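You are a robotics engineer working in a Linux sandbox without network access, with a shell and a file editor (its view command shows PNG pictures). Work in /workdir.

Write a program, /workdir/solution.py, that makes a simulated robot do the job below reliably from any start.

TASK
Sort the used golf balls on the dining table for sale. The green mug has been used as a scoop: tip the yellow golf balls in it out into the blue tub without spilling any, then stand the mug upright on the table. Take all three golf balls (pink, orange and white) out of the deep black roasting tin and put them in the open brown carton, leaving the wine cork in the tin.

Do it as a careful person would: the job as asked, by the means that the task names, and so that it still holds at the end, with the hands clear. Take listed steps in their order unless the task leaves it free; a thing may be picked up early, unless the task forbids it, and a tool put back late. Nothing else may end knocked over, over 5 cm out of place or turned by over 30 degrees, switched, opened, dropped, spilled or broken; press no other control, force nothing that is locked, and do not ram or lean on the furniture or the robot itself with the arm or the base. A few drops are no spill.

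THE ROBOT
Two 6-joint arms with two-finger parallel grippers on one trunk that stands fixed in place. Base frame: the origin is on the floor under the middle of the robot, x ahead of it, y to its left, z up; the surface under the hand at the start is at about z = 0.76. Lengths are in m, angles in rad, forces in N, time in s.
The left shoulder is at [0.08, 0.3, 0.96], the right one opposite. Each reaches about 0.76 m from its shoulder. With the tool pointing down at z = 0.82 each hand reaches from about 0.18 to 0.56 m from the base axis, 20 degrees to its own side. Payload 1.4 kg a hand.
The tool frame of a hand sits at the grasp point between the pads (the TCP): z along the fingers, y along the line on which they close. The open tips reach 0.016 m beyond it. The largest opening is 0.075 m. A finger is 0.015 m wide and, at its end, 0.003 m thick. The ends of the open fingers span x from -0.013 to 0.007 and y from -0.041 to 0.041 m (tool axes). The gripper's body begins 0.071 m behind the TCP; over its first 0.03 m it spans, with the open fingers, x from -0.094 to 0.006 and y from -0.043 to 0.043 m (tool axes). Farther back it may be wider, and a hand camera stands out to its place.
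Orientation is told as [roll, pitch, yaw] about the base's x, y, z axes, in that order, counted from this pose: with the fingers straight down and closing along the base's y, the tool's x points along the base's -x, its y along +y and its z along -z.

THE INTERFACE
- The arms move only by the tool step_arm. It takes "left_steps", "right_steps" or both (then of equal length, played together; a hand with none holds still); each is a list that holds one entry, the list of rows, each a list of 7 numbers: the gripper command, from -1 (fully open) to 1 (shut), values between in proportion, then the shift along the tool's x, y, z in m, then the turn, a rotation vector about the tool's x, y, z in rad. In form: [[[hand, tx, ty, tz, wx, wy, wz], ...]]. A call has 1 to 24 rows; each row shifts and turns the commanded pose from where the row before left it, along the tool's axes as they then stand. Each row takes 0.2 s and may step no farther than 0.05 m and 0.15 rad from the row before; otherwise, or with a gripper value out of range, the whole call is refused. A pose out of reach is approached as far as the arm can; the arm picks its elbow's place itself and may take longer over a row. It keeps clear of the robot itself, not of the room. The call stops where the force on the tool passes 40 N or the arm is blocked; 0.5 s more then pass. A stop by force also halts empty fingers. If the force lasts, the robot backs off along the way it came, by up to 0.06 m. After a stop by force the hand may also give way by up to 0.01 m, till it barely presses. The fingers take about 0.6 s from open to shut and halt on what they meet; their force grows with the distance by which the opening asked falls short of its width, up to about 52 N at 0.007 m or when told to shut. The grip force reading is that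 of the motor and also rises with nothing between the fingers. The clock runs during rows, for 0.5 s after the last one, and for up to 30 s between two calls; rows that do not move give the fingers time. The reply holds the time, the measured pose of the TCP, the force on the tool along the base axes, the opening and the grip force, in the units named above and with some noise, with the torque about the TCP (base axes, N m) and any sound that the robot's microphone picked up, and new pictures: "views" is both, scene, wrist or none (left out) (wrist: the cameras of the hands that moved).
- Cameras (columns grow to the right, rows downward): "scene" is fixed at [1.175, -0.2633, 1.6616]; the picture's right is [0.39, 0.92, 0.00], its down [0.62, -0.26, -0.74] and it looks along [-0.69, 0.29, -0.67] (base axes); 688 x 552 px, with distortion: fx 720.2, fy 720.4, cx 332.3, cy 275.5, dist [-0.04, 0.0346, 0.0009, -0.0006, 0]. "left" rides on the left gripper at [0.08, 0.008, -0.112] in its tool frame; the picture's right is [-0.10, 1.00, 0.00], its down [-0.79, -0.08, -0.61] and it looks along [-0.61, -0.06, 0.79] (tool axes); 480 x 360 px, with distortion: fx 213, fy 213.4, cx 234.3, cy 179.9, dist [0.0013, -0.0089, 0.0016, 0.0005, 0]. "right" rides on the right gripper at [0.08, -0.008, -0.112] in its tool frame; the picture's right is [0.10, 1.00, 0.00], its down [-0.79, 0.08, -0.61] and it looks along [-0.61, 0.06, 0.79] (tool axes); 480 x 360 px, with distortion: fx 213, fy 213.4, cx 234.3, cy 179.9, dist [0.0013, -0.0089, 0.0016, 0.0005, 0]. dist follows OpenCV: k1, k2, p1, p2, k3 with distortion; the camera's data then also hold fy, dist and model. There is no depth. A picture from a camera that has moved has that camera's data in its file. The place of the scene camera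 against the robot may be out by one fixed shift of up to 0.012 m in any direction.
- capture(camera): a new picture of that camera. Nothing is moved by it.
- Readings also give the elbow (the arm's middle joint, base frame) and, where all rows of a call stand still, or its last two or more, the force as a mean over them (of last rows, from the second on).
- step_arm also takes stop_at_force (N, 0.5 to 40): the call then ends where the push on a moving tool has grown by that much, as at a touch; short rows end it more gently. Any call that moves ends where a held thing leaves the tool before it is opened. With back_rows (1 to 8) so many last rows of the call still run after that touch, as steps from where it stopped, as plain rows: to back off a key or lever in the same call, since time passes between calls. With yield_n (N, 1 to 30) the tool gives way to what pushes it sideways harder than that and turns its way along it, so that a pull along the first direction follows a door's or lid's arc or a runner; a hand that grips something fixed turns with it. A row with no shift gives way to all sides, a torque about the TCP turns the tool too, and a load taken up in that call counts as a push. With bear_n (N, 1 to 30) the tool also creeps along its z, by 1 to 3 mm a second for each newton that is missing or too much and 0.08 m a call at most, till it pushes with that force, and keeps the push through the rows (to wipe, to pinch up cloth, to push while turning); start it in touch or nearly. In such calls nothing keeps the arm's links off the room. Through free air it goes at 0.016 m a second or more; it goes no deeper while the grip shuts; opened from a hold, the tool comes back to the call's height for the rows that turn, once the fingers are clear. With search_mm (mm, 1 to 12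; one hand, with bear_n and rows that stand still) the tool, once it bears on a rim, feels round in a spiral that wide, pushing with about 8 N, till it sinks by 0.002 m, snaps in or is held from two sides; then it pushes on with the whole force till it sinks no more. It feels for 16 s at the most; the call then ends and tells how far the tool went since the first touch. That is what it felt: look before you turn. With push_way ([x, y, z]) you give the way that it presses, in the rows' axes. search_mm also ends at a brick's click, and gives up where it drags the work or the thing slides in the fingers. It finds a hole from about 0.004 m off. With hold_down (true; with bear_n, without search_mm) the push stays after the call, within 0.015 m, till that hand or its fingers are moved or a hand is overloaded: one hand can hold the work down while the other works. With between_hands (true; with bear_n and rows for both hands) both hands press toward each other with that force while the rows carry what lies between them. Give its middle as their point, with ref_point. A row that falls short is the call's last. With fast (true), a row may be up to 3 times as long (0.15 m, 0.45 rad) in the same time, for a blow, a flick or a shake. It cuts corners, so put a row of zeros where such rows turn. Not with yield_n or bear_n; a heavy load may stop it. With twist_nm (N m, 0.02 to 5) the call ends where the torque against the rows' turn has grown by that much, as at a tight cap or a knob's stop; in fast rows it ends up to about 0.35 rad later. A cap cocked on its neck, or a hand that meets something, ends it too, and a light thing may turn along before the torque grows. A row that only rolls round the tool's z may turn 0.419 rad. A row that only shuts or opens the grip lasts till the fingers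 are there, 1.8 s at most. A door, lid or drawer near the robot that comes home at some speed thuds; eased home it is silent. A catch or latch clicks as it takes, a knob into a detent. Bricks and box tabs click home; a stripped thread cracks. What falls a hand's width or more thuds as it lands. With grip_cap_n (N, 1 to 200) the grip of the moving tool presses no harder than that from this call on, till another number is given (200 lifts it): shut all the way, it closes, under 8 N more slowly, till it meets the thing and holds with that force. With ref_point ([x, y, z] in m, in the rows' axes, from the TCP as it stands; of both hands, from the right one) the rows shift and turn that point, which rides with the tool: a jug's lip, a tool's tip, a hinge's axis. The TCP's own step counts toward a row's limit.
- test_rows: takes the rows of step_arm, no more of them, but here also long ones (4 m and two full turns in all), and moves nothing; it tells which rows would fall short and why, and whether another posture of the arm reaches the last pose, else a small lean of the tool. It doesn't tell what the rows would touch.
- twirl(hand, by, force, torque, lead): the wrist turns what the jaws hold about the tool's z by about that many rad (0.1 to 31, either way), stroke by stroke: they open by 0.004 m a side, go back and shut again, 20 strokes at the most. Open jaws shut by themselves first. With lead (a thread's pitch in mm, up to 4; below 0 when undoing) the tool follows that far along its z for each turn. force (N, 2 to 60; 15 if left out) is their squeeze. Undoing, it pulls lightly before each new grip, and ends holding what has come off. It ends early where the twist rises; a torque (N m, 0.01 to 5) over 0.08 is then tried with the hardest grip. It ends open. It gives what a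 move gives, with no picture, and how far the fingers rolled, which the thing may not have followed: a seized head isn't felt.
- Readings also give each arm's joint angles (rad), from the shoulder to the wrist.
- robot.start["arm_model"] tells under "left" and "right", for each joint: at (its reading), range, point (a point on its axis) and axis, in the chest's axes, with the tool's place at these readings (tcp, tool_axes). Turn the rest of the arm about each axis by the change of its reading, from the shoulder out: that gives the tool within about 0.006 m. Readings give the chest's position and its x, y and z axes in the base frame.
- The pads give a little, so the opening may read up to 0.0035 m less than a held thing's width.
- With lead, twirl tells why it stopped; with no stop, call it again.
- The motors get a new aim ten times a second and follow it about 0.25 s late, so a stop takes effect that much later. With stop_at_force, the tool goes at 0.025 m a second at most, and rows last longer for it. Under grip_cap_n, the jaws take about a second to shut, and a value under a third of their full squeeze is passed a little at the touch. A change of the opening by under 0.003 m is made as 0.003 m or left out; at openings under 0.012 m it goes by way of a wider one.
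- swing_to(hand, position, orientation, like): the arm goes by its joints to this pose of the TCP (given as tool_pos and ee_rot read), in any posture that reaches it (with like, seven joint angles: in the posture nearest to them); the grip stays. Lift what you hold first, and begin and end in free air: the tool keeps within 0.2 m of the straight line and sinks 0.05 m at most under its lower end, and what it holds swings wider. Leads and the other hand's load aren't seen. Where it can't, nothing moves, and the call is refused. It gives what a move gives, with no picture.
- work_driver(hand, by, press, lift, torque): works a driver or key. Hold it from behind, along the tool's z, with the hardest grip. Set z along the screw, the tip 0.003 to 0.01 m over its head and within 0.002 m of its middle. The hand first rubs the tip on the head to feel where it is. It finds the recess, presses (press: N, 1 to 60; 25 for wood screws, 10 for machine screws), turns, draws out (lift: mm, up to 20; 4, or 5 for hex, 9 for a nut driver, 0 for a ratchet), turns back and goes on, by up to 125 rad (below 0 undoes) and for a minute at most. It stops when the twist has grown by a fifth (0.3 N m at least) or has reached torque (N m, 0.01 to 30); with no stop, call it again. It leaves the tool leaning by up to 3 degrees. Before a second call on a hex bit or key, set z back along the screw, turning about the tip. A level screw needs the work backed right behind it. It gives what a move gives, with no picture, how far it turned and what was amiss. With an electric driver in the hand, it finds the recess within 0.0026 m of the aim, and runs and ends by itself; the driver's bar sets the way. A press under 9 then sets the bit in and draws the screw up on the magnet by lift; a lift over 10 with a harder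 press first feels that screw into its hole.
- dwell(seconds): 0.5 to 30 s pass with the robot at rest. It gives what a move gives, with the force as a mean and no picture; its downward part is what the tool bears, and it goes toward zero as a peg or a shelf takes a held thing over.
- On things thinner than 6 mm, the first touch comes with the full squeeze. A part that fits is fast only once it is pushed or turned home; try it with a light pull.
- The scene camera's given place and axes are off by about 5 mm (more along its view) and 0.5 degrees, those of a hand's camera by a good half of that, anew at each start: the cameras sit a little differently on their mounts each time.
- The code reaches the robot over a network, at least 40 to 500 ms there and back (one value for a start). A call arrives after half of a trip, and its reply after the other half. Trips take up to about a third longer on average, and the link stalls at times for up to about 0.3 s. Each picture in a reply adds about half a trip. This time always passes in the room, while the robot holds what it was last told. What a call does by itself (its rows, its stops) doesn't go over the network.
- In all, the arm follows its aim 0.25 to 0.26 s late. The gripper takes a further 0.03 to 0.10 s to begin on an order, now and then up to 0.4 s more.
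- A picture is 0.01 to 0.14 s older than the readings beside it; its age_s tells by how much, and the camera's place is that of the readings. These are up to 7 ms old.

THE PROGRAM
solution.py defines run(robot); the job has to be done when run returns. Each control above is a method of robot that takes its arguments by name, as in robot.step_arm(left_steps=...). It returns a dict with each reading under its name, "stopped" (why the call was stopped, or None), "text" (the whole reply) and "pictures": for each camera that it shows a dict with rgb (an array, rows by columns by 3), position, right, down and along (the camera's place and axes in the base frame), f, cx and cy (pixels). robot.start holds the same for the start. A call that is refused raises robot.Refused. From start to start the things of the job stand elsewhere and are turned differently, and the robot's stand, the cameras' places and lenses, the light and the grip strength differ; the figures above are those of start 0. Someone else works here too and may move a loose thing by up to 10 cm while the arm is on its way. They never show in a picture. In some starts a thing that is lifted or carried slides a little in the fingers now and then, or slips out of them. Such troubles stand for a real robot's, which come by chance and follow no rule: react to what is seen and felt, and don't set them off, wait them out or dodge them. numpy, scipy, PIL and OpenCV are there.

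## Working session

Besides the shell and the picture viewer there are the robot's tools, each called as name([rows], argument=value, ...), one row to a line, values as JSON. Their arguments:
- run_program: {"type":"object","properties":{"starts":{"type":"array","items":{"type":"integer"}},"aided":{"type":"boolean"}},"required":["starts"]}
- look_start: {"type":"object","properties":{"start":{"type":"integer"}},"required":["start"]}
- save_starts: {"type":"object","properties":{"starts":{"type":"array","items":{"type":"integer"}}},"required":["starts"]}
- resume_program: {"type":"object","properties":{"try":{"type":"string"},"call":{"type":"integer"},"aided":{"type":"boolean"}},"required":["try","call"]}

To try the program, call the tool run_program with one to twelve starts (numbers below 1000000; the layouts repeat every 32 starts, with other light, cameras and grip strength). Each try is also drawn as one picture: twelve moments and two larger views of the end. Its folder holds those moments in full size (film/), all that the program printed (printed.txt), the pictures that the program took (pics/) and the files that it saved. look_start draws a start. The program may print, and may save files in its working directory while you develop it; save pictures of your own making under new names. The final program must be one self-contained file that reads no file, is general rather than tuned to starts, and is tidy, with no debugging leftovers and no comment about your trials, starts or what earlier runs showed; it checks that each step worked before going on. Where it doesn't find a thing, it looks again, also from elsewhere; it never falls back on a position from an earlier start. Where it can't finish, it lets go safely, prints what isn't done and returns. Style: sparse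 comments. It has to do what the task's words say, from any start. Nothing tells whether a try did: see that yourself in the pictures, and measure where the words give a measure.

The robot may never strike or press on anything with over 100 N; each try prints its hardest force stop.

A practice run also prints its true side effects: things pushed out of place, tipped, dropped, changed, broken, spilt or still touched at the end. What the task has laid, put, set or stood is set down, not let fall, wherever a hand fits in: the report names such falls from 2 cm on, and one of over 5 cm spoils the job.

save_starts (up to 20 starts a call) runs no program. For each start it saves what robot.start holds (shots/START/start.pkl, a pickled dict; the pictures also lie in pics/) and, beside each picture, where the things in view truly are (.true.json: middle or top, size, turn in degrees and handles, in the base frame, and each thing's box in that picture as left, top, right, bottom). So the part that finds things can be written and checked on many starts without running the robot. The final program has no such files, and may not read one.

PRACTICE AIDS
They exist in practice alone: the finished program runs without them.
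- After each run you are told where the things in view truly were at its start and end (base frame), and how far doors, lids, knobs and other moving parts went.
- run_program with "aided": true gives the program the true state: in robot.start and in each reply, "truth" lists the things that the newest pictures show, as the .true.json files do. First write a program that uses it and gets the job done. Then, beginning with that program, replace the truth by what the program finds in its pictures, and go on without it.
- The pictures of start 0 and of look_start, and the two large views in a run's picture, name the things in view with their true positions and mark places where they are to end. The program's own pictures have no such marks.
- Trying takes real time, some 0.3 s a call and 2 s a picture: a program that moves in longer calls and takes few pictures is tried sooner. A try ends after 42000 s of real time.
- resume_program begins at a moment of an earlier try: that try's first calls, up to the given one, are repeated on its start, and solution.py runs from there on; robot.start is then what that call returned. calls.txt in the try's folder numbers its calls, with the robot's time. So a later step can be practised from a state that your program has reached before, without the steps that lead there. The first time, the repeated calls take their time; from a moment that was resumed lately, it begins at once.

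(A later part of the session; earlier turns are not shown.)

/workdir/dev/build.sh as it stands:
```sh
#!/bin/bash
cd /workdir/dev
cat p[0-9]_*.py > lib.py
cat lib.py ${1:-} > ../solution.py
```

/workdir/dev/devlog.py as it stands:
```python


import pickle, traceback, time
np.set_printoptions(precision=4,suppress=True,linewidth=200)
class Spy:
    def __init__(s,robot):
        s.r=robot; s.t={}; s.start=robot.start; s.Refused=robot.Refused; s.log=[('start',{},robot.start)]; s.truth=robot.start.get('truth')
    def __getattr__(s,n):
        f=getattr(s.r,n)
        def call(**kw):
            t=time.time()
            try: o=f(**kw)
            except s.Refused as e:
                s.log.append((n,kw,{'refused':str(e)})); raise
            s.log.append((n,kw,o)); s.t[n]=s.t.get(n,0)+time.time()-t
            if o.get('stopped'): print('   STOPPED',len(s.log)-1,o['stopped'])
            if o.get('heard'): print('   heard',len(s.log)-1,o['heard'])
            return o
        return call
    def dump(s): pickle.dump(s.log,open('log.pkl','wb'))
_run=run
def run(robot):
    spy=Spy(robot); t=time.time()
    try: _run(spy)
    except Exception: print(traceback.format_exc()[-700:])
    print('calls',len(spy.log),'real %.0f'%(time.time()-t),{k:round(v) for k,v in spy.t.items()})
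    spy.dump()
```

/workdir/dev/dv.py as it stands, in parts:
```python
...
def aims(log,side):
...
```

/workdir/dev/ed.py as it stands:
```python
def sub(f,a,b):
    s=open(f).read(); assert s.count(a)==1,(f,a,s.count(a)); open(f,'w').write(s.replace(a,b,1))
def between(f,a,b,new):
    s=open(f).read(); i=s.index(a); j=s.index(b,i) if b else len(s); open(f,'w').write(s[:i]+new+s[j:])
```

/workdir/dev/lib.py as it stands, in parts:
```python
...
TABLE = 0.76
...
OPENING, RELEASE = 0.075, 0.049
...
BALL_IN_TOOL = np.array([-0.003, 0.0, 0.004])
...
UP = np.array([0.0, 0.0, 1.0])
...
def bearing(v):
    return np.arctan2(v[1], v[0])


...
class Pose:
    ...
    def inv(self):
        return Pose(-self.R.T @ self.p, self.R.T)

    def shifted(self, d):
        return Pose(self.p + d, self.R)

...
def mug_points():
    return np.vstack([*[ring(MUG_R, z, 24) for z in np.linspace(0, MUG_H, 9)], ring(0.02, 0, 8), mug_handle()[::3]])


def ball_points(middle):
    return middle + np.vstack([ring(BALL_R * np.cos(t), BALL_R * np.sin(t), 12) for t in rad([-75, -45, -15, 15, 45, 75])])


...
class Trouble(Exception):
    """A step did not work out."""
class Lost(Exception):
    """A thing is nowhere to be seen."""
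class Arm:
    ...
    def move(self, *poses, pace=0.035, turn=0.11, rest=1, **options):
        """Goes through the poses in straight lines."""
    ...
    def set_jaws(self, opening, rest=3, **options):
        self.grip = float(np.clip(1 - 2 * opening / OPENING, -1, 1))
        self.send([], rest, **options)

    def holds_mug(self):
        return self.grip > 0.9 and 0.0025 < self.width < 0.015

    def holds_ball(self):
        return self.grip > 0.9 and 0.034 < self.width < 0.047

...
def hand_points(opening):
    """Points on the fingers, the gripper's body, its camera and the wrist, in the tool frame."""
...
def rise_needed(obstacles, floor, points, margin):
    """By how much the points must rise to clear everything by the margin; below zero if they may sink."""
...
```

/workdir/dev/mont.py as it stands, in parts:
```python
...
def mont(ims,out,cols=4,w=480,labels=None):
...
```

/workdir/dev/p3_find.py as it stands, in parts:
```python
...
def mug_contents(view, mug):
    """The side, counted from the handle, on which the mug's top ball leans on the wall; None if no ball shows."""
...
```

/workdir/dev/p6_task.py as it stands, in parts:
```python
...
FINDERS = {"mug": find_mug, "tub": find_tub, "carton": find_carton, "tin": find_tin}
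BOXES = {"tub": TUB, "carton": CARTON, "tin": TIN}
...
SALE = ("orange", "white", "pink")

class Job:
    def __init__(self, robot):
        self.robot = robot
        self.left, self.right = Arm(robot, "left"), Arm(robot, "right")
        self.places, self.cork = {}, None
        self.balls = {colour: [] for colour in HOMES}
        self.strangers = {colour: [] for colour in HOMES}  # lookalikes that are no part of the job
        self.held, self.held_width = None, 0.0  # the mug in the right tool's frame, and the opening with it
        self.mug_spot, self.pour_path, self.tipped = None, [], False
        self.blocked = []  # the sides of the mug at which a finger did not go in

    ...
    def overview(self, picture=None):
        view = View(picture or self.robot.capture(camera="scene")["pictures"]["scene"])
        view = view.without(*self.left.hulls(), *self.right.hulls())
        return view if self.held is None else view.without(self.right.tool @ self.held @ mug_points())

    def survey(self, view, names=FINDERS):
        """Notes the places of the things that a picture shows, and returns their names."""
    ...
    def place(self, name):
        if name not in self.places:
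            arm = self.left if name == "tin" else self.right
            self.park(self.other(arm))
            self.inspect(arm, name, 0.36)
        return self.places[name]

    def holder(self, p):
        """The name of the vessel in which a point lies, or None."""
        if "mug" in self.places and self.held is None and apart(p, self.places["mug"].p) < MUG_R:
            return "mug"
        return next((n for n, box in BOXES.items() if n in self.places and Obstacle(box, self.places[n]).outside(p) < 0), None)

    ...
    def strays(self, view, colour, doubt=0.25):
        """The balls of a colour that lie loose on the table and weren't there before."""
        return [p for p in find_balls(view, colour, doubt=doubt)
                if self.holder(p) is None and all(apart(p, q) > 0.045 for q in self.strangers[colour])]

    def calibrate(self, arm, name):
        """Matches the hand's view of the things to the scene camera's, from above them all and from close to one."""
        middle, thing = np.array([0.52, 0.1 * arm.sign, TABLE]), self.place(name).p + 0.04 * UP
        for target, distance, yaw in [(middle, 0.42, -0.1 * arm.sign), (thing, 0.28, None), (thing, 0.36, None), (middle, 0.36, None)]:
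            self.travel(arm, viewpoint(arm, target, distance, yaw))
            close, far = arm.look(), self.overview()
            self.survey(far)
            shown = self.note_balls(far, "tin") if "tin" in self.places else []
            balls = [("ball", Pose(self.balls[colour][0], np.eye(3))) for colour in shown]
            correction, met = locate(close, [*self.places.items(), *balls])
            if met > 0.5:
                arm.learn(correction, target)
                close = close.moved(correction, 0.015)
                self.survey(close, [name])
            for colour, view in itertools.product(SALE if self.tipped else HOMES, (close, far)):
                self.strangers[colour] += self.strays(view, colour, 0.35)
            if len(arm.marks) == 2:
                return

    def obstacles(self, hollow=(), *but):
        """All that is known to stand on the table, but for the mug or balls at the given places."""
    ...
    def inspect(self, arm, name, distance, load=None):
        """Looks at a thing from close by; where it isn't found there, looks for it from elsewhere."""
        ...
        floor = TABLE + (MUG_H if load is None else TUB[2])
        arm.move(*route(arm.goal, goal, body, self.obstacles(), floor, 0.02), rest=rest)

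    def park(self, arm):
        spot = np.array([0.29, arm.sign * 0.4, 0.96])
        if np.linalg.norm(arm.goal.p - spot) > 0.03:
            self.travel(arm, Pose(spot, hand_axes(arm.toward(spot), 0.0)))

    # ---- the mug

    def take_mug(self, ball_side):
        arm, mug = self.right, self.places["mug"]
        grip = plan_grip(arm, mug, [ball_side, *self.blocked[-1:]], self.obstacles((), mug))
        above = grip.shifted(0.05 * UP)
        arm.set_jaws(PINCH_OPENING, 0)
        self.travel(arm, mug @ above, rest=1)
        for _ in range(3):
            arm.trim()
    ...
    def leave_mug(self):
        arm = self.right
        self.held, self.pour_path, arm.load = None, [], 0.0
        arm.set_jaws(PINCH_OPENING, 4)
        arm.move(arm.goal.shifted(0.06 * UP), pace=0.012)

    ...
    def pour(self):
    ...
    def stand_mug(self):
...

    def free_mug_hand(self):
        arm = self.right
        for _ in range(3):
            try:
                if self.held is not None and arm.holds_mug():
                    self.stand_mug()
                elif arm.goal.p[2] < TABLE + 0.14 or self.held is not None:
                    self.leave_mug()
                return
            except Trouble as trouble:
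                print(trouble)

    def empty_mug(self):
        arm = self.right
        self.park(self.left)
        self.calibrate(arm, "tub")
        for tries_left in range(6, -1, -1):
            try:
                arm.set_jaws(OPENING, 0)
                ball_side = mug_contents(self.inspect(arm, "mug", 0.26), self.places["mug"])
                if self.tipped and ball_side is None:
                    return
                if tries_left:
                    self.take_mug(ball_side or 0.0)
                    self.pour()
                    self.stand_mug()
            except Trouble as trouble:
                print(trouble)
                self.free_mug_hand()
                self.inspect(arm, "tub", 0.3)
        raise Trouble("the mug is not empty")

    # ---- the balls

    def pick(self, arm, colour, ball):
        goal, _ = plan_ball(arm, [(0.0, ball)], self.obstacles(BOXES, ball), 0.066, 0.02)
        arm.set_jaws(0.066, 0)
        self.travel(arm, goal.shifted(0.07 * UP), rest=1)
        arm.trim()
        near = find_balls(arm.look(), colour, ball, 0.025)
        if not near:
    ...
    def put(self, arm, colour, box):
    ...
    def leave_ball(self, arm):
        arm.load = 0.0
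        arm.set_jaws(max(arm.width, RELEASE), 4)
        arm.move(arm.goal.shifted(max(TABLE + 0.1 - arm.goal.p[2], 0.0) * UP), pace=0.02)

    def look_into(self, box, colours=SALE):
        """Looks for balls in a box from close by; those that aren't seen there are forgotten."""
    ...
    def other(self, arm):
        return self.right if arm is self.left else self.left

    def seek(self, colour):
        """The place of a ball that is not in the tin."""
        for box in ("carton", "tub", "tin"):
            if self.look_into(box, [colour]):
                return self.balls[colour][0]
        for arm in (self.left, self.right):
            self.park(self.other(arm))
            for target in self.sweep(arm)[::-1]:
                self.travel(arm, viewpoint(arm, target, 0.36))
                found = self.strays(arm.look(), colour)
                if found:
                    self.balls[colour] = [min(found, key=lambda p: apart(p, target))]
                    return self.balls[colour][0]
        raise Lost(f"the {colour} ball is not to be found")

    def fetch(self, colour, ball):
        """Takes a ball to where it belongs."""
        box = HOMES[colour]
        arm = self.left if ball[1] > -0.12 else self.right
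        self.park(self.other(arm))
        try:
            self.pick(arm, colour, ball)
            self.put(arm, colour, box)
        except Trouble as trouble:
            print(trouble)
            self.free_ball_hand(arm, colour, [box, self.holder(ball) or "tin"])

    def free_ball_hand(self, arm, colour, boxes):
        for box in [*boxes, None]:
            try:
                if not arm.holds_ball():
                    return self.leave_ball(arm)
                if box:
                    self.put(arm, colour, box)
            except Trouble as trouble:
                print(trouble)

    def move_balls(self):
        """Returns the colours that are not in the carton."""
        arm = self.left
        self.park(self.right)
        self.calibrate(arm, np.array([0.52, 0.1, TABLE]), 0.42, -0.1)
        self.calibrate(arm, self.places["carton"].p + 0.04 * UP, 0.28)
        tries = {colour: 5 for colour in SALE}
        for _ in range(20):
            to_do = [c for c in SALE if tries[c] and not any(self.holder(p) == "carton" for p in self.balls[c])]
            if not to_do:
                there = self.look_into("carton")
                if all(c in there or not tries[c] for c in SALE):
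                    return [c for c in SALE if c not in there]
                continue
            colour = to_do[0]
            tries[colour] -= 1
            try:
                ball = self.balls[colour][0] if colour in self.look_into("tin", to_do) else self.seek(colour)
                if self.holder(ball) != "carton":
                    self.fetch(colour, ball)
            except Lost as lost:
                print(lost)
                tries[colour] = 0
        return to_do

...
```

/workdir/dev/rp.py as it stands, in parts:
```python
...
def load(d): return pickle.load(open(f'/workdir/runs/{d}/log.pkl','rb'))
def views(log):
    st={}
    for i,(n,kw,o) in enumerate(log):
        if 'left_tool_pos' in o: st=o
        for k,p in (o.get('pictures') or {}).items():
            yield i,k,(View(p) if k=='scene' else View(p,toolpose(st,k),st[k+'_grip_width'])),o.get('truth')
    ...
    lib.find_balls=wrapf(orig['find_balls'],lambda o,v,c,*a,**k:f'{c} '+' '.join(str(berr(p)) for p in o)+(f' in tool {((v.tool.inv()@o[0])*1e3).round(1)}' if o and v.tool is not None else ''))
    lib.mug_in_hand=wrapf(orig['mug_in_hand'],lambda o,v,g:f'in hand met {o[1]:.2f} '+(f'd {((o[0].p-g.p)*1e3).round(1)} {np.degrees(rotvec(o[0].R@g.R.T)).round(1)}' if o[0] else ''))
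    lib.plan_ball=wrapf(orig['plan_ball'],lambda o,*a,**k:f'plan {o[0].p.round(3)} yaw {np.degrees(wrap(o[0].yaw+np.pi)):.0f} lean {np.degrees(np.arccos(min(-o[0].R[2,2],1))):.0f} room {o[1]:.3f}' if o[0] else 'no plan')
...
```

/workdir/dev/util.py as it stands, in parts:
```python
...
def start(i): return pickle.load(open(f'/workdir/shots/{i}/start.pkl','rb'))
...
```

```bash
cd /workdir/dev; python - <<'E'
from ed import *
f='p6_task.py'
between(f,'    def free_mug_hand(self','    # ---- the balls','''    def free_mug_hand(self):
        arm = self.right
        for _ in range(3):
            try:
                if self.held is not None and arm.holds_mug():
                    return self.stand_mug()
            except Trouble as trouble:
                print(trouble)
        if self.held is not None and arm.holds_mug():
            self.lower(arm, self.held @ mug_points())
        if self.held is not None or arm.goal.p[2] < TABLE + 0.14:
            self.leave_mug()

    def empty_mug(self):
        arm, troubled = self.right, False
        self.calibrate(arm, "tub")
        for tries_left in range(6, -1, -1):
            try:
                if troubled:
                    self.free_mug_hand()
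                    self.inspect(arm, "tub", 0.3)
                troubled = False
                arm.set_jaws(OPENING, 0)
                ball_side = mug_contents(self.inspect(arm, "mug", 0.26), self.places["mug"])
                if self.tipped and ball_side is None:
                    return
                if tries_left:
                    self.take_mug(ball_side or 0.0)
                    self.pour()
                    self.stand_mug()
            except Trouble as trouble:
                print(trouble)
                troubled = True
        raise Trouble("the mug is not seen empty")

''')
sub(f,'''    # ---- the mug
''','''    def lower(self, arm, load):
        """Brings a load straight down onto what is below it."""
        body = arm.goal @ np.vstack([load, hand_points(arm.width)])
        arm.move(arm.goal.shifted(min(rise_needed(self.obstacles(BOXES), TABLE, body, 0.002), 0) * UP), pace=0.008)

    def withdraw(self):
        for arm in (self.left, self.right):
            if arm.holds_ball():
                self.lower(arm, ball_points(BALL_IN_TOOL))
                self.leave_ball(arm)
            elif self.held is not None and arm is self.right:
                self.free_mug_hand()
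            self.park(arm)

    # ---- the mug
''')
sub(f,'''        middle, thing = np.array([0.52, 0.1 * arm.sign, TABLE]), self.place(name).p + 0.04 * UP
''','''        middle, thing = np.array([0.52, 0.1 * arm.sign, TABLE]), self.place(name).p + 0.04 * UP
        self.park(self.other(arm))
''')
sub(f,'''    def seek(self, colour):
        """The place of a ball that is not in the tin."""
        for box in ("carton", "tub", "tin"):
''','''    def seek(self, colour, boxes):
        """The place of a ball in one of these boxes or loose on the table."""
        for box in boxes:
''')
sub(f,'''        for box in [*boxes, None]:
            try:
                if not arm.holds_ball():
                    return self.leave_ball(arm)
                if box:
                    self.put(arm, colour, box)
            except Trouble as trouble:
                print(trouble)
''','''        for box in boxes:
            try:
                if arm.holds_ball():
                    return self.put(arm, colour, box)
            except (Trouble, Lost) as trouble:
                print(trouble)
        if arm.holds_ball():
            self.lower(arm, ball_points(BALL_IN_TOOL))
        self.leave_ball(arm)
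''')
sub(f,'''            self.put(arm, colour, box)
        except Trouble as trouble:
            print(trouble)
            self.free_ball_hand''','''            self.put(arm, colour, box)
        except (Trouble, Lost) as trouble:
            print(trouble)
            self.free_ball_hand''')
between(f,'    def move_balls(self',None,'''    def gather_spilt(self):
        """Makes sure that the yellow balls are in the tub."""
        for _ in range(5):
            self.look_into("tub", ["yellow"])
            in_tub = [p for p in self.balls["yellow"] if self.holder(p) == "tub"]
            if len(in_tub) > 1 and not self.strays(self.overview(), "yellow"):
                return
            self.fetch("yellow", self.seek("yellow", ("carton", "tin")))
        raise Trouble("a yellow ball lies outside the tub")

    def move_balls(self):
        tries = {colour: 5 for colour in SALE}
        for _ in range(20):
            to_do = [c for c in SALE if tries[c] and not any(self.holder(p) == "carton" for p in self.balls[c])]
            if not to_do:
                there = self.look_into("carton")
                to_do = [c for c in SALE if c not in there]
                if not any(tries[c] for c in to_do):
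                    break
                continue
            colour = to_do[0]
            tries[colour] -= 1
            try:
                in_tin = colour in self.look_into("tin", to_do)
                ball = self.balls[colour][0] if in_tin else self.seek(colour, ("carton", "tub", "tin"))
                if self.holder(ball) != "carton":
                    self.fetch(colour, ball)
            except Trouble as trouble:
                print(trouble)
            except Lost as lost:
                print(lost)
                tries[colour] = 0
        if to_do:
            raise Trouble("not seen in the carton: " + ", ".join(to_do))

    def find_things(self):
        self.survey(self.overview(self.robot.start["pictures"]["scene"]))
        if len(self.places) < len(FINDERS):
            self.withdraw()
            self.survey(self.overview())
        for name in FINDERS:
            self.place(name)

    def change_hands(self):
        self.withdraw()
        self.calibrate(self.left, "carton")


def run(robot):
    job, undone = Job(robot), []
    for step, name in [(job.find_things, "finding the things"), (job.empty_mug, "emptying the mug and standing it up"),
                       (job.change_hands, "readying the left hand"), (job.gather_spilt, "getting the yellow balls into the tub"),
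                       (job.move_balls, "putting the tin's balls in the carton"), (job.withdraw, "taking the hands clear")]:
        try:
            step()
        except (Trouble, Lost, robot.Refused) as trouble:
            undone.append(f"{name} ({trouble})")
    print("Not done: " + "; ".join(undone) if undone else "Done.")
''')
E
grep -n 'self.places\[' p6_task.py
```

```text
39:                self.places[name] = sighting.pose
48:        return self.places[name]
52:        if "mug" in self.places and self.held is None and apart(p, self.places["mug"].p) < MUG_R:
54:        return next((n for n, box in BOXES.items() if n in self.places and Obstacle(box, self.places[n]).outside(p) < 0), None)
58:        place, found = self.places[box], []
94:        found = [Obstacle(box, self.places[n], n in hollow) for n, box in BOXES.items() if n in self.places]
111:            target = self.places[name].p if known else sweep[0]
115:                if known and apart(self.places[name].p, target) < 0.04:
120:            if not known or (name in self.places and apart(self.places[name].p, target) < 0.02):
154:        arm, mug = self.right, self.places["mug"]
168:        self.places["mug"] = mug
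202:        if not tub_stays(self.overview(), self.places["tub"]):
218:            return plan_pour(arm, self.places["tub"], self.held, self.obstacles(["tub"]))
221:            return pour_poses(arm, self.places["tub"], how, self.held, self.obstacles(["tub"]), margin)
258:        self.places["mug"] = standing(*spot.p[:2], spot.yaw)
284:                ball_side = mug_contents(self.inspect(arm, "mug", 0.26), self.places["mug"])
326:            return plan_put(arm, BOXES[box], self.places[box], others, self.obstacles(BOXES, *others), len(others) < 2, axes)
333:            sighting = fit_again(view, box, self.places[box])
334:            if sighting.met > 0.55 and sighting.seen > 0.3 and apart(sighting.pose.p, self.places[box].p) < 0.025:
335:                self.places[box] = sighting.pose
356:        arm = self.right if box in self.places and self.places[box].p[1] < -0.22 else self.left
362:            self.cork = find_cork(view, self.places["tin"])
```

```bash
cd /workdir/dev; python - <<'E'
from ed import *
f='p6_task.py'
sub(f,'''class Job:
''','''class Places(dict):
    def __missing__(self, name):
        raise Lost(f"the {name} is not to be found")


class Job:
''')
sub(f,"self.places, self.cork = {}, None","self.places, self.cork = Places(), None")
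sub(f,'''        arm = self.left if ball[1] > -0.12 else self.right
        self.park''','''        self.place(box)
        arm = self.left if ball[1] > -0.12 else self.right
        self.park''')
E
./build.sh devlog.py; python -c "import lib"
```

```text
(no output)
```

run_program(starts=[113,10,70106], aided=true)

```text
start 113: the program ran to its end; ended at 274 s after 143 calls; force stops 0; side effects: none; picture: runs/020_start113/film.png
truly, at the start (base frame, m): mug middle [0.524, -0.192, 0.807], turned -177.0 degrees; clean-ball tub middle [0.549, -0.037, 0.782], turned 95.0 degrees; muddy golf ball middle [0.544, -0.179, 0.788], turned -74.0 degrees; golf ball middle [0.539, -0.204, 0.822], turned 23.0 degrees; dining table top [0.484, 0.056, 0.76], turned -87.0 degrees; muddy golf ball middle [0.404, 0.253, 0.785], turned -87.0 degrees; sale carton middle [0.399, 0.036, 0.782], turned -87.0 degrees; muddy golf ball middle [0.544, 0.26, 0.785], turned -87.0 degrees; muddy golf ball middle [0.474, 0.256, 0.785], turned -87.0 degrees; roasting tin middle [0.471, 0.256, 0.797], turned -87.0 degrees; wine cork middle [0.587, 0.197, 0.786], turned -87.0 degrees; monoxide detector test button middle [0.64, 0.35, 0.797], slid to -0.0 (shut 0.0, open 0.003); monoxide detector middle [0.671, 0.381, 0.777], turned -87.0 degrees; battery tester middle [0.671, 0.235, 0.777], turned -87.0 degrees; battery tester contact slider middle [0.69, 0.201, 0.801], slid to 0.0 (shut 0.0, open 0.01); monoxide detector battery flap middle [0.698, 0.382, 0.798], turned to -0.0 degrees (shut 0.0, open 120.0)
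truly, at the end (base frame, m): mug middle [0.52, -0.194, 0.807], turned 179.0 degrees; clean-ball tub middle [0.548, -0.034, 0.782], turned 95.0 degrees; muddy golf ball middle [0.552, -0.013, 0.785], turned -132.0 degrees; golf ball middle [0.508, -0.029, 0.785], turned -82.0 degrees; dining table top [0.484, 0.056, 0.76], turned -87.0 degrees; muddy golf ball middle [0.412, 0.083, 0.785], turned -91.0 degrees; sale carton middle [0.399, 0.036, 0.782], turned -87.0 degrees; muddy golf ball middle [0.386, 0.029, 0.785], turned -77.0 degrees; muddy golf ball middle [0.426, 0.015, 0.785], turned -90.0 degrees; roasting tin middle [0.471, 0.256, 0.797], turned -87.0 degrees; monoxide detector test button middle [0.64, 0.35, 0.797], slid to -0.0 (shut 0.0, open 0.003); wine cork middle [0.587, 0.197, 0.786], turned -87.0 degrees; muddy golf ball middle [0.644, 0.521, 0.784], turned -2.0 degrees; monoxide detector middle [0.671, 0.381, 0.777], turned -87.0 degrees; monoxide detector battery flap middle [0.698, 0.382, 0.798], turned to -0.0 degrees (shut 0.0, open 120.0)
truly, parts that move: monoxide detector test button slides from 0 (shut) to 3 (open) mm: -0 at the start, -0 to -0 on the way, -0 at the end; battery tester contact slider slides from 0 (shut) to 10 (open) mm: 0 at the start, 0 to 0 on the way, 0 at the end; monoxide detector battery flap turns from 0 (shut) to 120 (open) degrees: -0 at the start, -0 to -0 on the way, -0 at the end; vacuum sealer start button slides from 0 (shut) to 3 (open) mm: -0 at the start, -0 to -0 on the way, -0 at the end; vacuum sealer stop button slides from 0 (shut) to 3 (open) mm: -0 at the start, -0 to -0 on the way, -0 at the end; label printer wine button slides from 0 (shut) to 3 (open) mm: -0 at the start, -0 to -0 on the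 way, -0 at the end; label printer balls button slides from 0 (shut) to 3 (open) mm: -0 at the start, -0 to -0 on the way, -0 at the end; label printer power switch turns from -9 (shut) to 9 (open) degrees: -9 at the start, -9 to -9 on the way, -9 at the end
the finger does not go into the mug
Done.
calls 144 real 529 {'step_arm': 441, 'capture': 69}

start 10: the program ran to its end; ended at 240 s after 150 calls; force stops 0; side effects: none; picture: runs/020_start10/film.png
truly, at the start (base frame, m): mug middle [0.578, -0.231, 0.807], turned 179.0 degrees; clean-ball tub middle [0.638, 0.027, 0.782], turned -5.0 degrees; muddy golf ball middle [0.6, -0.219, 0.788], turned -78.0 degrees; golf ball middle [0.593, -0.244, 0.822], turned 20.0 degrees; dining table top [0.554, 0.019, 0.76], turned -91.0 degrees; muddy golf ball middle [0.487, 0.22, 0.785], turned -91.0 degrees; sale carton middle [0.484, -0.084, 0.782], turned -90.0 degrees; muddy golf ball middle [0.627, 0.218, 0.785], turned -91.0 degrees; muddy golf ball middle [0.557, 0.219, 0.785], turned -91.0 degrees; roasting tin middle [0.554, 0.219, 0.797], turned -91.0 degrees; wine cork middle [0.666, 0.153, 0.786], turned -91.0 degrees; monoxide detector test button middle [0.728, 0.303, 0.797], slid to -0.0 (shut 0.0, open 0.003); monoxide detector middle [0.761, 0.332, 0.777], turned -91.0 degrees; battery tester middle [0.752, 0.186, 0.777], turned -91.0 degrees; food pouch middle [0.771, -0.294, 0.767]; muddy golf ball middle [0.743, 0.473, 0.784], turned -5.0 degrees
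truly, at the end (base frame, m): mug middle [0.575, -0.235, 0.807], turned 179.0 degrees; clean-ball tub middle [0.635, 0.03, 0.782], turned -4.0 degrees; muddy golf ball middle [0.614, -0.003, 0.785], turned 88.0 degrees; golf ball middle [0.601, 0.068, 0.785], turned 130.0 degrees; dining table top [0.554, 0.019, 0.76], turned -91.0 degrees; muddy golf ball middle [0.51, -0.129, 0.785], turned -127.0 degrees; sale carton middle [0.484, -0.084, 0.782], turned -90.0 degrees; muddy golf ball middle [0.477, -0.097, 0.785], turned -86.0 degrees; muddy golf ball middle [0.508, -0.056, 0.785], turned -79.0 degrees; roasting tin middle [0.554, 0.219, 0.797], turned -91.0 degrees
truly, parts that move: monoxide detector test button slides from 0 (shut) to 3 (open) mm: -0 at the start, -0 to -0 on the way, -0 at the end; vacuum sealer start button slides from 0 (shut) to 3 (open) mm: -0 at the start, -0 to -0 on the way, -0 at the end; label printer balls button slides from 0 (shut) to 3 (open) mm: -0 at the start, -0 to -0 on the way, -0 at the end; label printer wine button slides from 0 (shut) to 3 (open) mm: -0 at the start, -0 to -0 on the way, -0 at the end; label printer power switch turns from -9 (shut) to 9 (open) degrees: -9 at the start, -9 to -9 on the way, -9 at the end; label printer freezer button slides from 0 (shut) to 3 (open) mm: -0 at the start, -0 to -0 on the way, -0 at the end; battery tester contact slider slides from 0 (shut) to 10 (open) mm: 0 at the start, 0 to 0 on the way, 0 at the end; monoxide detector battery flap turns from 0 (shut) to 120 (open) degrees: -0 at the start, -0 to -0 on the way, -0 at the end
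the finger does not go into the mug
the finger does not go into the mug
Done.
calls 151 real 478 {'step_arm': 403, 'capture': 50}

start 70106: the program ran to its end; ended at 209 s after 132 calls; force stops 0; side effects: none; picture: runs/020_start70106/film.png
truly, at the start (base frame, m): mug middle [0.502, -0.352, 0.807], turned 173.0 degrees; clean-ball tub middle [0.564, -0.097, 0.782], turned 84.0 degrees; muddy golf ball middle [0.524, -0.342, 0.788], turned -84.0 degrees; golf ball middle [0.515, -0.367, 0.822], turned 14.0 degrees; dining table top [0.504, -0.1, 0.76], turned -97.0 degrees; muddy golf ball middle [0.459, 0.107, 0.785], turned -97.0 degrees; sale carton middle [0.415, -0.184, 0.782], turned 75.0 degrees; muddy golf ball middle [0.598, 0.09, 0.785], turned -97.0 degrees; muddy golf ball middle [0.528, 0.098, 0.785], turned -97.0 degrees; roasting tin middle [0.525, 0.099, 0.797], turned -97.0 degrees; vacuum sealer start button middle [0.615, -0.708, 0.882], slid to -0.0 (shut 0.0, open 0.003); monoxide detector test button middle [0.707, 0.163, 0.797], slid to -0.0 (shut 0.0, open 0.003); muddy golf ball middle [0.74, 0.331, 0.784], turned -12.0 degrees; monoxide detector middle [0.743, 0.188, 0.777], turned -97.0 degrees; vacuum sealer stop button middle [0.608, -0.767, 0.882], slid to -0.0 (shut 0.0, open 0.003); wine cork middle [0.63, 0.021, 0.786], turned -97.0 degrees
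truly, at the end (base frame, m): mug middle [0.498, -0.353, 0.807], turned 173.0 degrees; clean-ball tub middle [0.563, -0.094, 0.782], turned 83.0 degrees; muddy golf ball middle [0.57, -0.077, 0.785], turned 81.0 degrees; golf ball middle [0.526, -0.061, 0.785], turned 39.0 degrees; dining table top [0.504, -0.1, 0.76], turned -97.0 degrees; muddy golf ball middle [0.428, -0.235, 0.785], turned -122.0 degrees; sale carton middle [0.415, -0.184, 0.782], turned 75.0 degrees; muddy golf ball middle [0.402, -0.201, 0.785], turned -106.0 degrees; muddy golf ball middle [0.451, -0.147, 0.785], turned -84.0 degrees; roasting tin middle [0.525, 0.099, 0.797], turned -97.0 degrees; food pouch middle [0.686, -0.434, 0.767]; vacuum sealer start button middle [0.615, -0.708, 0.882], slid to -0.0 (shut 0.0, open 0.003)
truly, parts that move: vacuum sealer start button slides from 0 (shut) to 3 (open) mm: -0 at the start, -0 to -0 on the way, -0 at the end; monoxide detector test button slides from 0 (shut) to 3 (open) mm: -0 at the start, -0 to -0 on the way, -0 at the end; vacuum sealer stop button slides from 0 (shut) to 3 (open) mm: -0 at the start, -0 to -0 on the way, -0 at the end; label printer balls button slides from 0 (shut) to 3 (open) mm: -0 at the start, -0 to -0 on the way, -0 at the end; label printer wine button slides from 0 (shut) to 3 (open) mm: -0 at the start, -0 to -0 on the way, -0 at the end; label printer freezer button slides from 0 (shut) to 3 (open) mm: -0 at the start, -0 to -0 on the way, -0 at the end; label printer power switch turns from -9 (shut) to 9 (open) degrees: -9 at the start, -9 to -9 on the way, -9 at the end; battery tester contact slider slides from 0 (shut) to 10 (open) mm: 0 at the start, 0 to 0 on the way, 0 at the end
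Done.
calls 133 real 416 {'step_arm': 357, 'capture': 44}
```

```bash
cd /workdir/dev; python - <<'E'
from ed import *
sub('rp.py',"""f'in hand met {o[1]:.2f} '+""","""f'in hand met {o[1]:.2f} tcp in mug {(o[0].inv().p*1e3).round(1)} side {np.degrees(bearing(o[0].inv().p)):.0f} tilt {np.degrees(np.arccos((v.tool@o[0]).R[2,2])):.1f} z {((v.tool@o[0]).p[2]-TABLE)*1e3:.1f} '+""")
E
python tm.py 020_start113 020_start10 020_start70106; for r in 020_start113 020_start10 020_start70106; do python rp.py $r | grep -E "##|learn|locate|in hand|contents|fit mug|diverged|finger" | cut -c1-170; done
```

```text
## 020_start113 35 mug 525 -195 810 -177 4 | 36 rw 9.5 | 38 rw 8.0 | 39 mug 526 -200 820 -176 8 | 41 mug 528 -146 819 141 3 | 46 mug 563 -121 843 -179 59 | 55 mug 525 -143 835 142 2 | 55 tub 548 -34 782 95 0 | 58 mug 521 -196 824 -177 4 | 65 mug 520 -194 807 179 0 | 86 lw 41.4 | 104 lw 41.0 | 127 lw 41.4
## 020_start10 50 rw 8.7 | 53 mug 577 -237 814 -175 1 | 55 mug 611 -89 820 130 3 | 60 mug 675 -36 850 -162 57 | 69 mug 606 -86 831 131 3 | 69 tub 635 30 782 -4 0 | 71 rw 7.7 | 72 mug 580 -228 829 178 4 | 79 mug 575 -235 807 179 0 | 96 lw 41.5 | 116 lw 41.2 | 135 lw 41.5
## 020_start70106 15 rw 8.4 | 18 mug 506 -352 824 171 2 | 20 mug 533 -209 822 163 4 | 25 mug 574 -183 853 -167 61 | 34 mug 529 -209 823 163 4 | 34 tub 563 -94 782 83 0 | 37 mug 501 -353 824 172 0 | 44 mug 498 -353 807 173 0 | 68 lw 41.4 | 92 lw 40.9 | 116 lw 41.6
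## 020_start113
4 locate met 0.83 [ -3. -16.  -3.] [-5.2  5.8  2.8]
4 right learn [ 1.1  4.6 -5.2  7.   1.9 -2. ] [ -2.  -0.  -1.  -1. -16.] res [2]
7 locate met 0.75 [5. 0. 1.] [-1.   0.6  0.2]
7 right learn [ 0.6  4.9 -5.9  7.9  1.7 -2.7] [ -3.   1.  -1.   2. -13.] res [2, 2]
9 refit mug err [ -6. -13.  -3.] -1.2 met 0.94 seen 1.00 lean [0.1 0.8]
9 contents 70.0
14 fit mug err [ -6. -22.   2.] -1.8 met 0.80 seen 0.65 lean [-2.2  0.6]
17 fit mug err [ -6. -22.   1.] -2.3 met 0.87 seen 0.68 lean [-1.9  0.4]
20 in hand met 0.86 tcp in mug [-32.2  18.9  84.6] side 150 tilt 2.5 z -2.3 d [7.6 3.2 5. ] [ 2.1 -1.4  3.4]
the finger does not go into the mug
26 refit mug err [ -7. -14.  -3.] -1.3 met 0.93 seen 1.00 lean [0.1 0.9]
26 contents 70.0
29 fit mug err [ -0. -23.  -3.] -1.7 met 0.90 seen 0.72 lean [-1.2 -0.2]
32 fit mug err [  1. -24.  -4.] -1.8 met 0.89 seen 0.76 lean [-1.2 -0.2]
35 in hand met 0.87 tcp in mug [-34.8  -1.9  74.8] side -177 tilt 6.2 z -3.2 d [ 0.6  0.9 -2. ] [-1.6 -4.9  1. ]
39 in hand met 0.88 tcp in mug [-34.9  -1.2  75. ] side -178 tilt 9.8 z 12.0 d [-3.3 -2.6  5.6] [ 0.4 -5.1 -2.7]
42 in hand met 0.96 tcp in mug [-35.2  -1.7  74.9] side -177 tilt 0.9 z 14.1 d [ 0.2 -0.1  0. ] [ 0.4 -0.1  0.1]
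46 in hand met 0.92 tcp in mug [-35.1  -1.3  74.6] side -178 tilt 57.4 z 68.3 d [-0.4  0.3 -0.4] [-0.2  0.3  0.1]
56 in hand met 0.97 tcp in mug [-35.2  -1.9  74.6] side -177 tilt 0.2 z 30.3 d [-0.3 -0.1  0.5] [ 0.2 -0.8  0.1]
58 in hand met 0.89 tcp in mug [-35.3  -1.4  74.6] side -178 tilt 5.9 z 14.0 d [-0.3  0.1  0.1] [-0.   0.1 -0. ]
65 refit mug err [ -6. -11.  -2.] -0.8 met 0.94 seen 1.00 lean [0.3 0.7]
65 contents None
69 locate met 0.81 [-1. -1.  5.] [-0.   3.2 -1.3]
69 left learn [-0.4  1.  -1.9  2.8 -1.5 -1.3] [-1.  0. -1. -2. -1.] res [2]
72 locate met 0.78 [ 0. -4. -0.] [0.6 0.1 0.1]
72 left learn [-0.3  1.2 -2.1  3.  -1.  -1.2] [-2.  0. -1. -3. -5.] res [2, 1]
## 020_start10
4 locate met 0.70 [-5.  3.  3.] [ 1.4  1.9 -2.3]
4 right learn [-1.   0.4 -0.8  1.2 -1.6  1.8] [-1.  0. -0. -6.  4.] res [1]
7 locate met 0.68 [1. 5. 0.] [-1.2  0.6  0.1]
7 right learn [-0.6  0.7 -1.3  1.8 -1.   1.9] [-1. -0. -1. -5.  6.] res [2, 2]
9 refit mug err [-5.  8. -1.] -0.3 met 0.93 seen 1.00 lean [1.1 0.1]
9 contents 59.99999999999999
11 fit mug err [-7.  1.  0.] -0.8 met 0.80 seen 0.64 lean [-1.5  0.8]
14 fit mug err [-7.  1.  1.] -1.3 met 0.85 seen 0.69 lean [-1.4  0.7]
17 in hand met 0.89 tcp in mug [-32.8  20.7  85.8] side 148 tilt 1.9 z -1.0 d [8.2 4.2 6.4] [ 2.4 -1.   3.3]
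the finger does not go into the mug
23 refit mug err [-5.  8. -2.] -0.3 met 0.94 seen 1.00 lean [ 1.  -0.1]
23 contents 59.99999999999999
26 fit mug err [-8.  2.  1.] -1.4 met 0.78 seen 0.61 lean [-1.3  1.5]
29 fit mug err [-7.  3.  1.] -2.1 met 0.80 seen 0.65 lean [-0.9  1.3]
32 in hand met 0.88 tcp in mug [-22.5  33.1  87.1] side 124 tilt 1.3 z -2.8 d [11.1  6.2  4.5] [2.1 2.7 3.4]
the finger does not go into the mug
38 refit mug err [-5.  8. -2.] -0.5 met 0.95 seen 1.00 lean [1.3 0.1]
38 contents 59.99999999999999
43 fit mug err [-7.  1.  1.] -1.0 met 0.88 seen 0.71 lean [-1.6  0.6]
46 fit mug err [-7.  0.  1.] -1.3 met 0.87 seen 0.70 lean [-1.4  0.6]
49 in hand met 0.86 tcp in mug [-35.6  14.8  83.3] side 157 tilt 2.4 z -0.5 d [6.1 4.3 4.7] [ 1.1 -1.8  2.4]
53 in hand met 0.86 tcp in mug [-33.3  11.7  82.3] side 161 tilt 3.2 z 9.4 d [ 1.9 -6.2 -1.6] [-2.  -1.3 -4.3]
56 in hand met 0.87 tcp in mug [-32.7  13.3  83.1] side 158 tilt 0.3 z 15.5 d [0.1 0.3 0.8] [-0.7  0.4 -0.7]
60 in hand met 0.87 tcp in mug [-32.7  12.4  82.8] side 159 tilt 57.1 z 82.9 d [ 0.1 -0.9 -0.2] [ 0.9 -0.   0.4]
70 in hand met 0.86 tcp in mug [-32.8  12.6  83.5] side 159 tilt 0.9 z 27.1 d [-0.   1.1  0.5] [-0.7 -0.3  0.2]
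72 in hand met 0.86 tcp in mug [-33.2  12.7  82.9] side 159 tilt 5.7 z 24.0 d [-3.5 -0.7  3.7] [ 1.4 -3.1  0.3]
79 refit mug err [-6.  8. -3.] -0.7 met 0.95 seen 1.00 lean [0.5 0.3]
79 contents None
83 locate met 0.86 [-8. 12.  4.] [1.7 1.  1.1]
83 left learn [ 0.3  0.4 -1.1  1.7  1.4  1.1] [-1. -0. -0. -8. 12.] res [1]
86 locate met 0.79 [ 5. -4. -2.] [1.4 0.4 0.3]
86 left learn [-0.   1.3 -2.5  3.   1.6  0.8] [ 0. -1. -0. -5.  6.] res [2, 2]
## 020_start70106
4 locate met 0.78 [-12.  25.   5.] [ 1.4 -1.  -1.5]
4 right learn [-0.3 -1.2  0.7 -1.1 -0.7  1.3] [  0.   1.   0. -12.  23.] res [0]
7 locate met 0.68 [  7. -16. -12.] [7.4 1.5 0.5]
7 right learn [-0.2  0.3 -1.1 -0.1 -2.3  2.1] [ 3. -0. -0. -4. 13.] res [7, 18]
9 refit mug err [ 0. 18. -2.] -0.3 met 0.95 seen 1.00 lean [-1.5  0.8]
9 contents 70.0
12 fit mug err [ 1. 14.  7.] -1.1 met 0.89 seen 0.73 lean [-3.3  1.4]
14 in hand met 0.89 tcp in mug [-30.8  18.1  76. ] side 149 tilt 4.4 z 6.8 d [-1.2  2.9  0.7] [ 1.1 -3.7  4.1]
18 in hand met 0.89 tcp in mug [-28.5  16.2  76.3] side 150 tilt 6.1 z 25.8 d [-1.  -6.2  3.6] [ 2.9 -1.9 -0.5]
21 in hand met 0.86 tcp in mug [-28.9  16.6  76.5] side 150 tilt 0.5 z 21.1 d [0.2 0.5 0.2] [-0.2  0.  -0.3]
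25 in hand met 0.86 tcp in mug [-28.6  16.5  76.9] side 150 tilt 57.6 z 74.1 d [ 0.4 -0.4  0.2] [0.2 0.4 0.2]
35 in hand met 0.86 tcp in mug [-29.   16.6  76.2] side 150 tilt 0.1 z 23.0 d [-0.9  0.5 -0.1] [-0.1 -0.6 -0. ]
37 in hand met 0.89 tcp in mug [-28.7  16.4  76.1] side 150 tilt 3.9 z 24.3 d [-0.3 -0.2  0.1] [ 0.1 -0.   0.3]
44 refit mug err [ 0. 20. -1.] -0.5 met 0.92 seen 1.00 lean [-1.4  0.7]
44 contents None
48 locate met 0.77 [-2. 50.  6.] [-1.   1.4  1.7]
48 left learn [-0.9 -0.3 -0.6  1.1 -1.   1.1] [-1. -0. -0. -3. 48.] res [1]
51 locate met 0.81 [ -8. -17.  -2.] [ 2.1 -0.6  1.1]
51 left learn [ 0.6  1.2 -2.7  2.2  1.4  2.5] [ 0.  1. -0. -8. 40.] res [8, 3]
```

```bash
cd /workdir/dev; cat > t37.py <<'E'
from rp import *
ims=[];labs=[]
for a in sys.argv[1:]:
    d,ids=a.split(':'); ids=list(map(int,ids.split(',')))
    for i,k,v,T in views(load(d)):
        if i in ids: ims.append(v.rgb[:,:,::-1].astype('uint8')); labs.append(f'{d[9:]} {i}')
mont(ims,'m.png',3,620,labs)
E
python t37.py 020_start113:17,20,35 020_start10:17,53 020_start70106:14; python - <<'E'
from rp import *
for d,r in (('020_start113',range(15,40)),('020_start10',range(14,18)),('020_start70106',range(11,18))):
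    A,out=aims(load(d),'right')
    for i,aim,tool,q,w,o in out:
        if i in r: print(d[9:],i,((tool.p-aim.p)*1e3).round(1),(tool.p*1e3).round(1),o['right_force'],round(w*1e3,1))
E
cat x_rim.py | head -60
```

```text
113 15 [ -2.4   1.3 -10.1] [ 566.2 -221.6  909. ] [1.2, 1.6, -2.2] 22.8
113 16 [ 0.2  1.3 -4.6] [ 561.3 -221.6  906. ] [5.5, 0.7, -0.1] 22.8
113 18 [ 3.3  2.6 11.8] [ 565.1 -222.   864.9] [0.3, 0.9, 2.7] 22.8
113 19 [ 5.   4.1 16.6] [ 565.3 -221.5  863.6] [-1.3, 0.6, 3.5] 22.8
113 21 [ 5.   4.1 16.6] [ 565.3 -221.5  863.6] [-1.2, 0.2, 2.9] 22.8
113 22 [ -2.6   1.9 -10.2] [ 562.8 -223.7  909. ] [-0.3, 0.7, -2.0] 22.8
113 23 [-3.  -0.8  2. ] [472.3 -63.3 968.2] [-5.9, -3.3, -2.0] 22.8
113 25 [-0.4  1.4  7.1] [ 511.2 -203.5  944.7] [-2.9, -0.2, 0.7] 74.5
113 27 [1.1 0.9 6.5] [ 578.5 -198.8  896.4] [-2.4, 1.4, 1.1] 22.4
113 28 [-0.2  0.6 -3.6] [ 578.8 -198.7  898.3] [8.9, -1.4, 1.1] 22.4
113 30 [0.3 0.6 6. ] [ 587.9 -208.4  903.9] [-6.7, 0.3, -0.7] 22.4
113 31 [0.9 0.5 4.1] [ 587.4 -208.5  899.1] [-4.1, 1.3, 0.5] 22.4
113 33 [ 2.4  4.1 16.7] [ 586.6 -205.6  856.3] [0.6, 0.1, 3.5] 22.8
113 34 [ 1.8  8.3 15.7] [ 587.  -205.7  849.3] [-3.6, 0.6, 3.0] 22.8
113 36 [ 0.1  6.8 15.9] [ 585.3 -207.2  849.5] [2.6, -0.5, 5.2] 9.5
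113 37 [-3.7  1.4 -0.2] [ 585.  -207.4  851.4] [-0.5, 1.4, -1.7] 9.1
113 38 [ -4.8  -2.1 -22.5] [ 587.8 -210.9  865.4] [-2.9, 0.3, -7.1] 8.0
10 15 [ 3.6  1.1 13.1] [ 625.4 -257.5  846.2] [0.8, -0.4, 2.8] 22.6
10 16 [ 7.3  1.6 20.7] [ 625.5 -257.4  844.8] [-2.0, 0.7, 4.3] 22.6
70106 11 [-0.3 -2.  -3.8] [ 546.2 -376.5  877.8] [2.7, -2.2, 0.1] 22.7
70106 13 [4.3 0.2 6.2] [ 548.  -381.1  837.3] [0.0, -0.1, 2.0] 22.7
70106 15 [3.4 1.4 6.4] [ 547.1 -379.9  837.5] [-0.4, 0.4, 4.8] 8.4
70106 16 [ -6.7  -0.7 -10.4] [ 547.4 -379.8  838.7] [0.1, -0.6, -1.3] 8.4
70106 17 [-10.3  -0.  -27.9] [ 548.5 -380.7  857.2] [-0.5, -0.1, -5.4] 8.0

def rim_grip(b,lean,z=0.078):
    return Pose(0.035*heading(b)+0.0035*heading(b+np.pi/2)+z*UP,hand_axes(b+np.pi/2,lean))
def tr(o):
    m=[t for t in o['truth'] if t['name']=='mug'][0]
    return '(%s y%d t%d)'%(' '.join(str(int(c*1e3)) for c in m['centre']),m['yaw'],m['tilt']),m
def run(robot):
    job=Job(robot); arm=job.right
    job.find_things()
    job.calibrate(arm, np.array([0.52, -0.1, TABLE]), 0.42, 0.1)
    job.calibrate(arm, job.places["tub"].p + 0.04 * UP, 0.28)
    y=[t for t in robot.start['truth'] if t['name']=='mug'][0]['centre'][1]
    trials=[(140,45,.078),(140,45,.07)] if y<-.33 else [(120,45,.078),(140,35,.078)] if y<-.26 else [(140,45,.085),(100,45,.078)]
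    for b,lean,z in trials:
        try:
            job.inspect(arm,'mug',0.26); mug=job.places['mug']; grip=rim_grip(rad(b),rad(lean),z); out=[]
            arm.set_jaws(0.022,0)
            for k,up in enumerate((0.07,0.118-z,0)):
                if k==0: job.travel(arm,mug@grip.shifted(up*UP),rest=1)
                else: arm.move(mug@grip.shifted(up*UP),pace=0.012)
                arm.trim()
                s=fit_standing(arm.look(),'mug',mug,0.01)
                out.append('%s fit %s met %.2f'%(tr(robot.log[-1][2])[0],(s.pose.p*1e3).round(),s.met))
                if k<2: mug=s.pose
            arm.set_jaws(0.0,5,grip_cap_n=200); arm.look(); out.append('shut %.1f %s'%(arm.width*1e3,tr(robot.log[-1][2])[0]))
            held=grip.inv(); arm.bear(4.0,held@[0.003,0,0.045]); arm.move(arm.goal.shifted(0.018*UP),pace=0.006,rest=2)
            print(b,lean,z,' | '.join(out)); out=[]
            for cap in (200,20,10,6,3):
                o=robot.step_arm(right_steps=[[[1,0,0,0,0,0,0]]*(4 if cap<200 else 1)],grip_cap_n=cap,views='both' if cap==200 else 'wrist')
                t,m=tr(o)
                out.append('%.0fN w%.1f %s'%(o['right_grip_force'],o['right_grip_width']*1e3,t))
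                if o['stopped'] or m['foot_top_z'][0]<0.762: break
            print('     ',' | '.join(out))
            arm.read(o)
            if o['stopped']: arm.aim=arm.reading
            arm.bear(0.0); arm.move(arm.goal.shifted(-0.018*UP),pace=0.005)
        except Trouble as e:
            print(b,lean,z,e)
        arm.set_jaws(0.022,4,grip_cap_n=200); arm.move(arm.goal.shifted(0.07*UP),pace=0.015)
```

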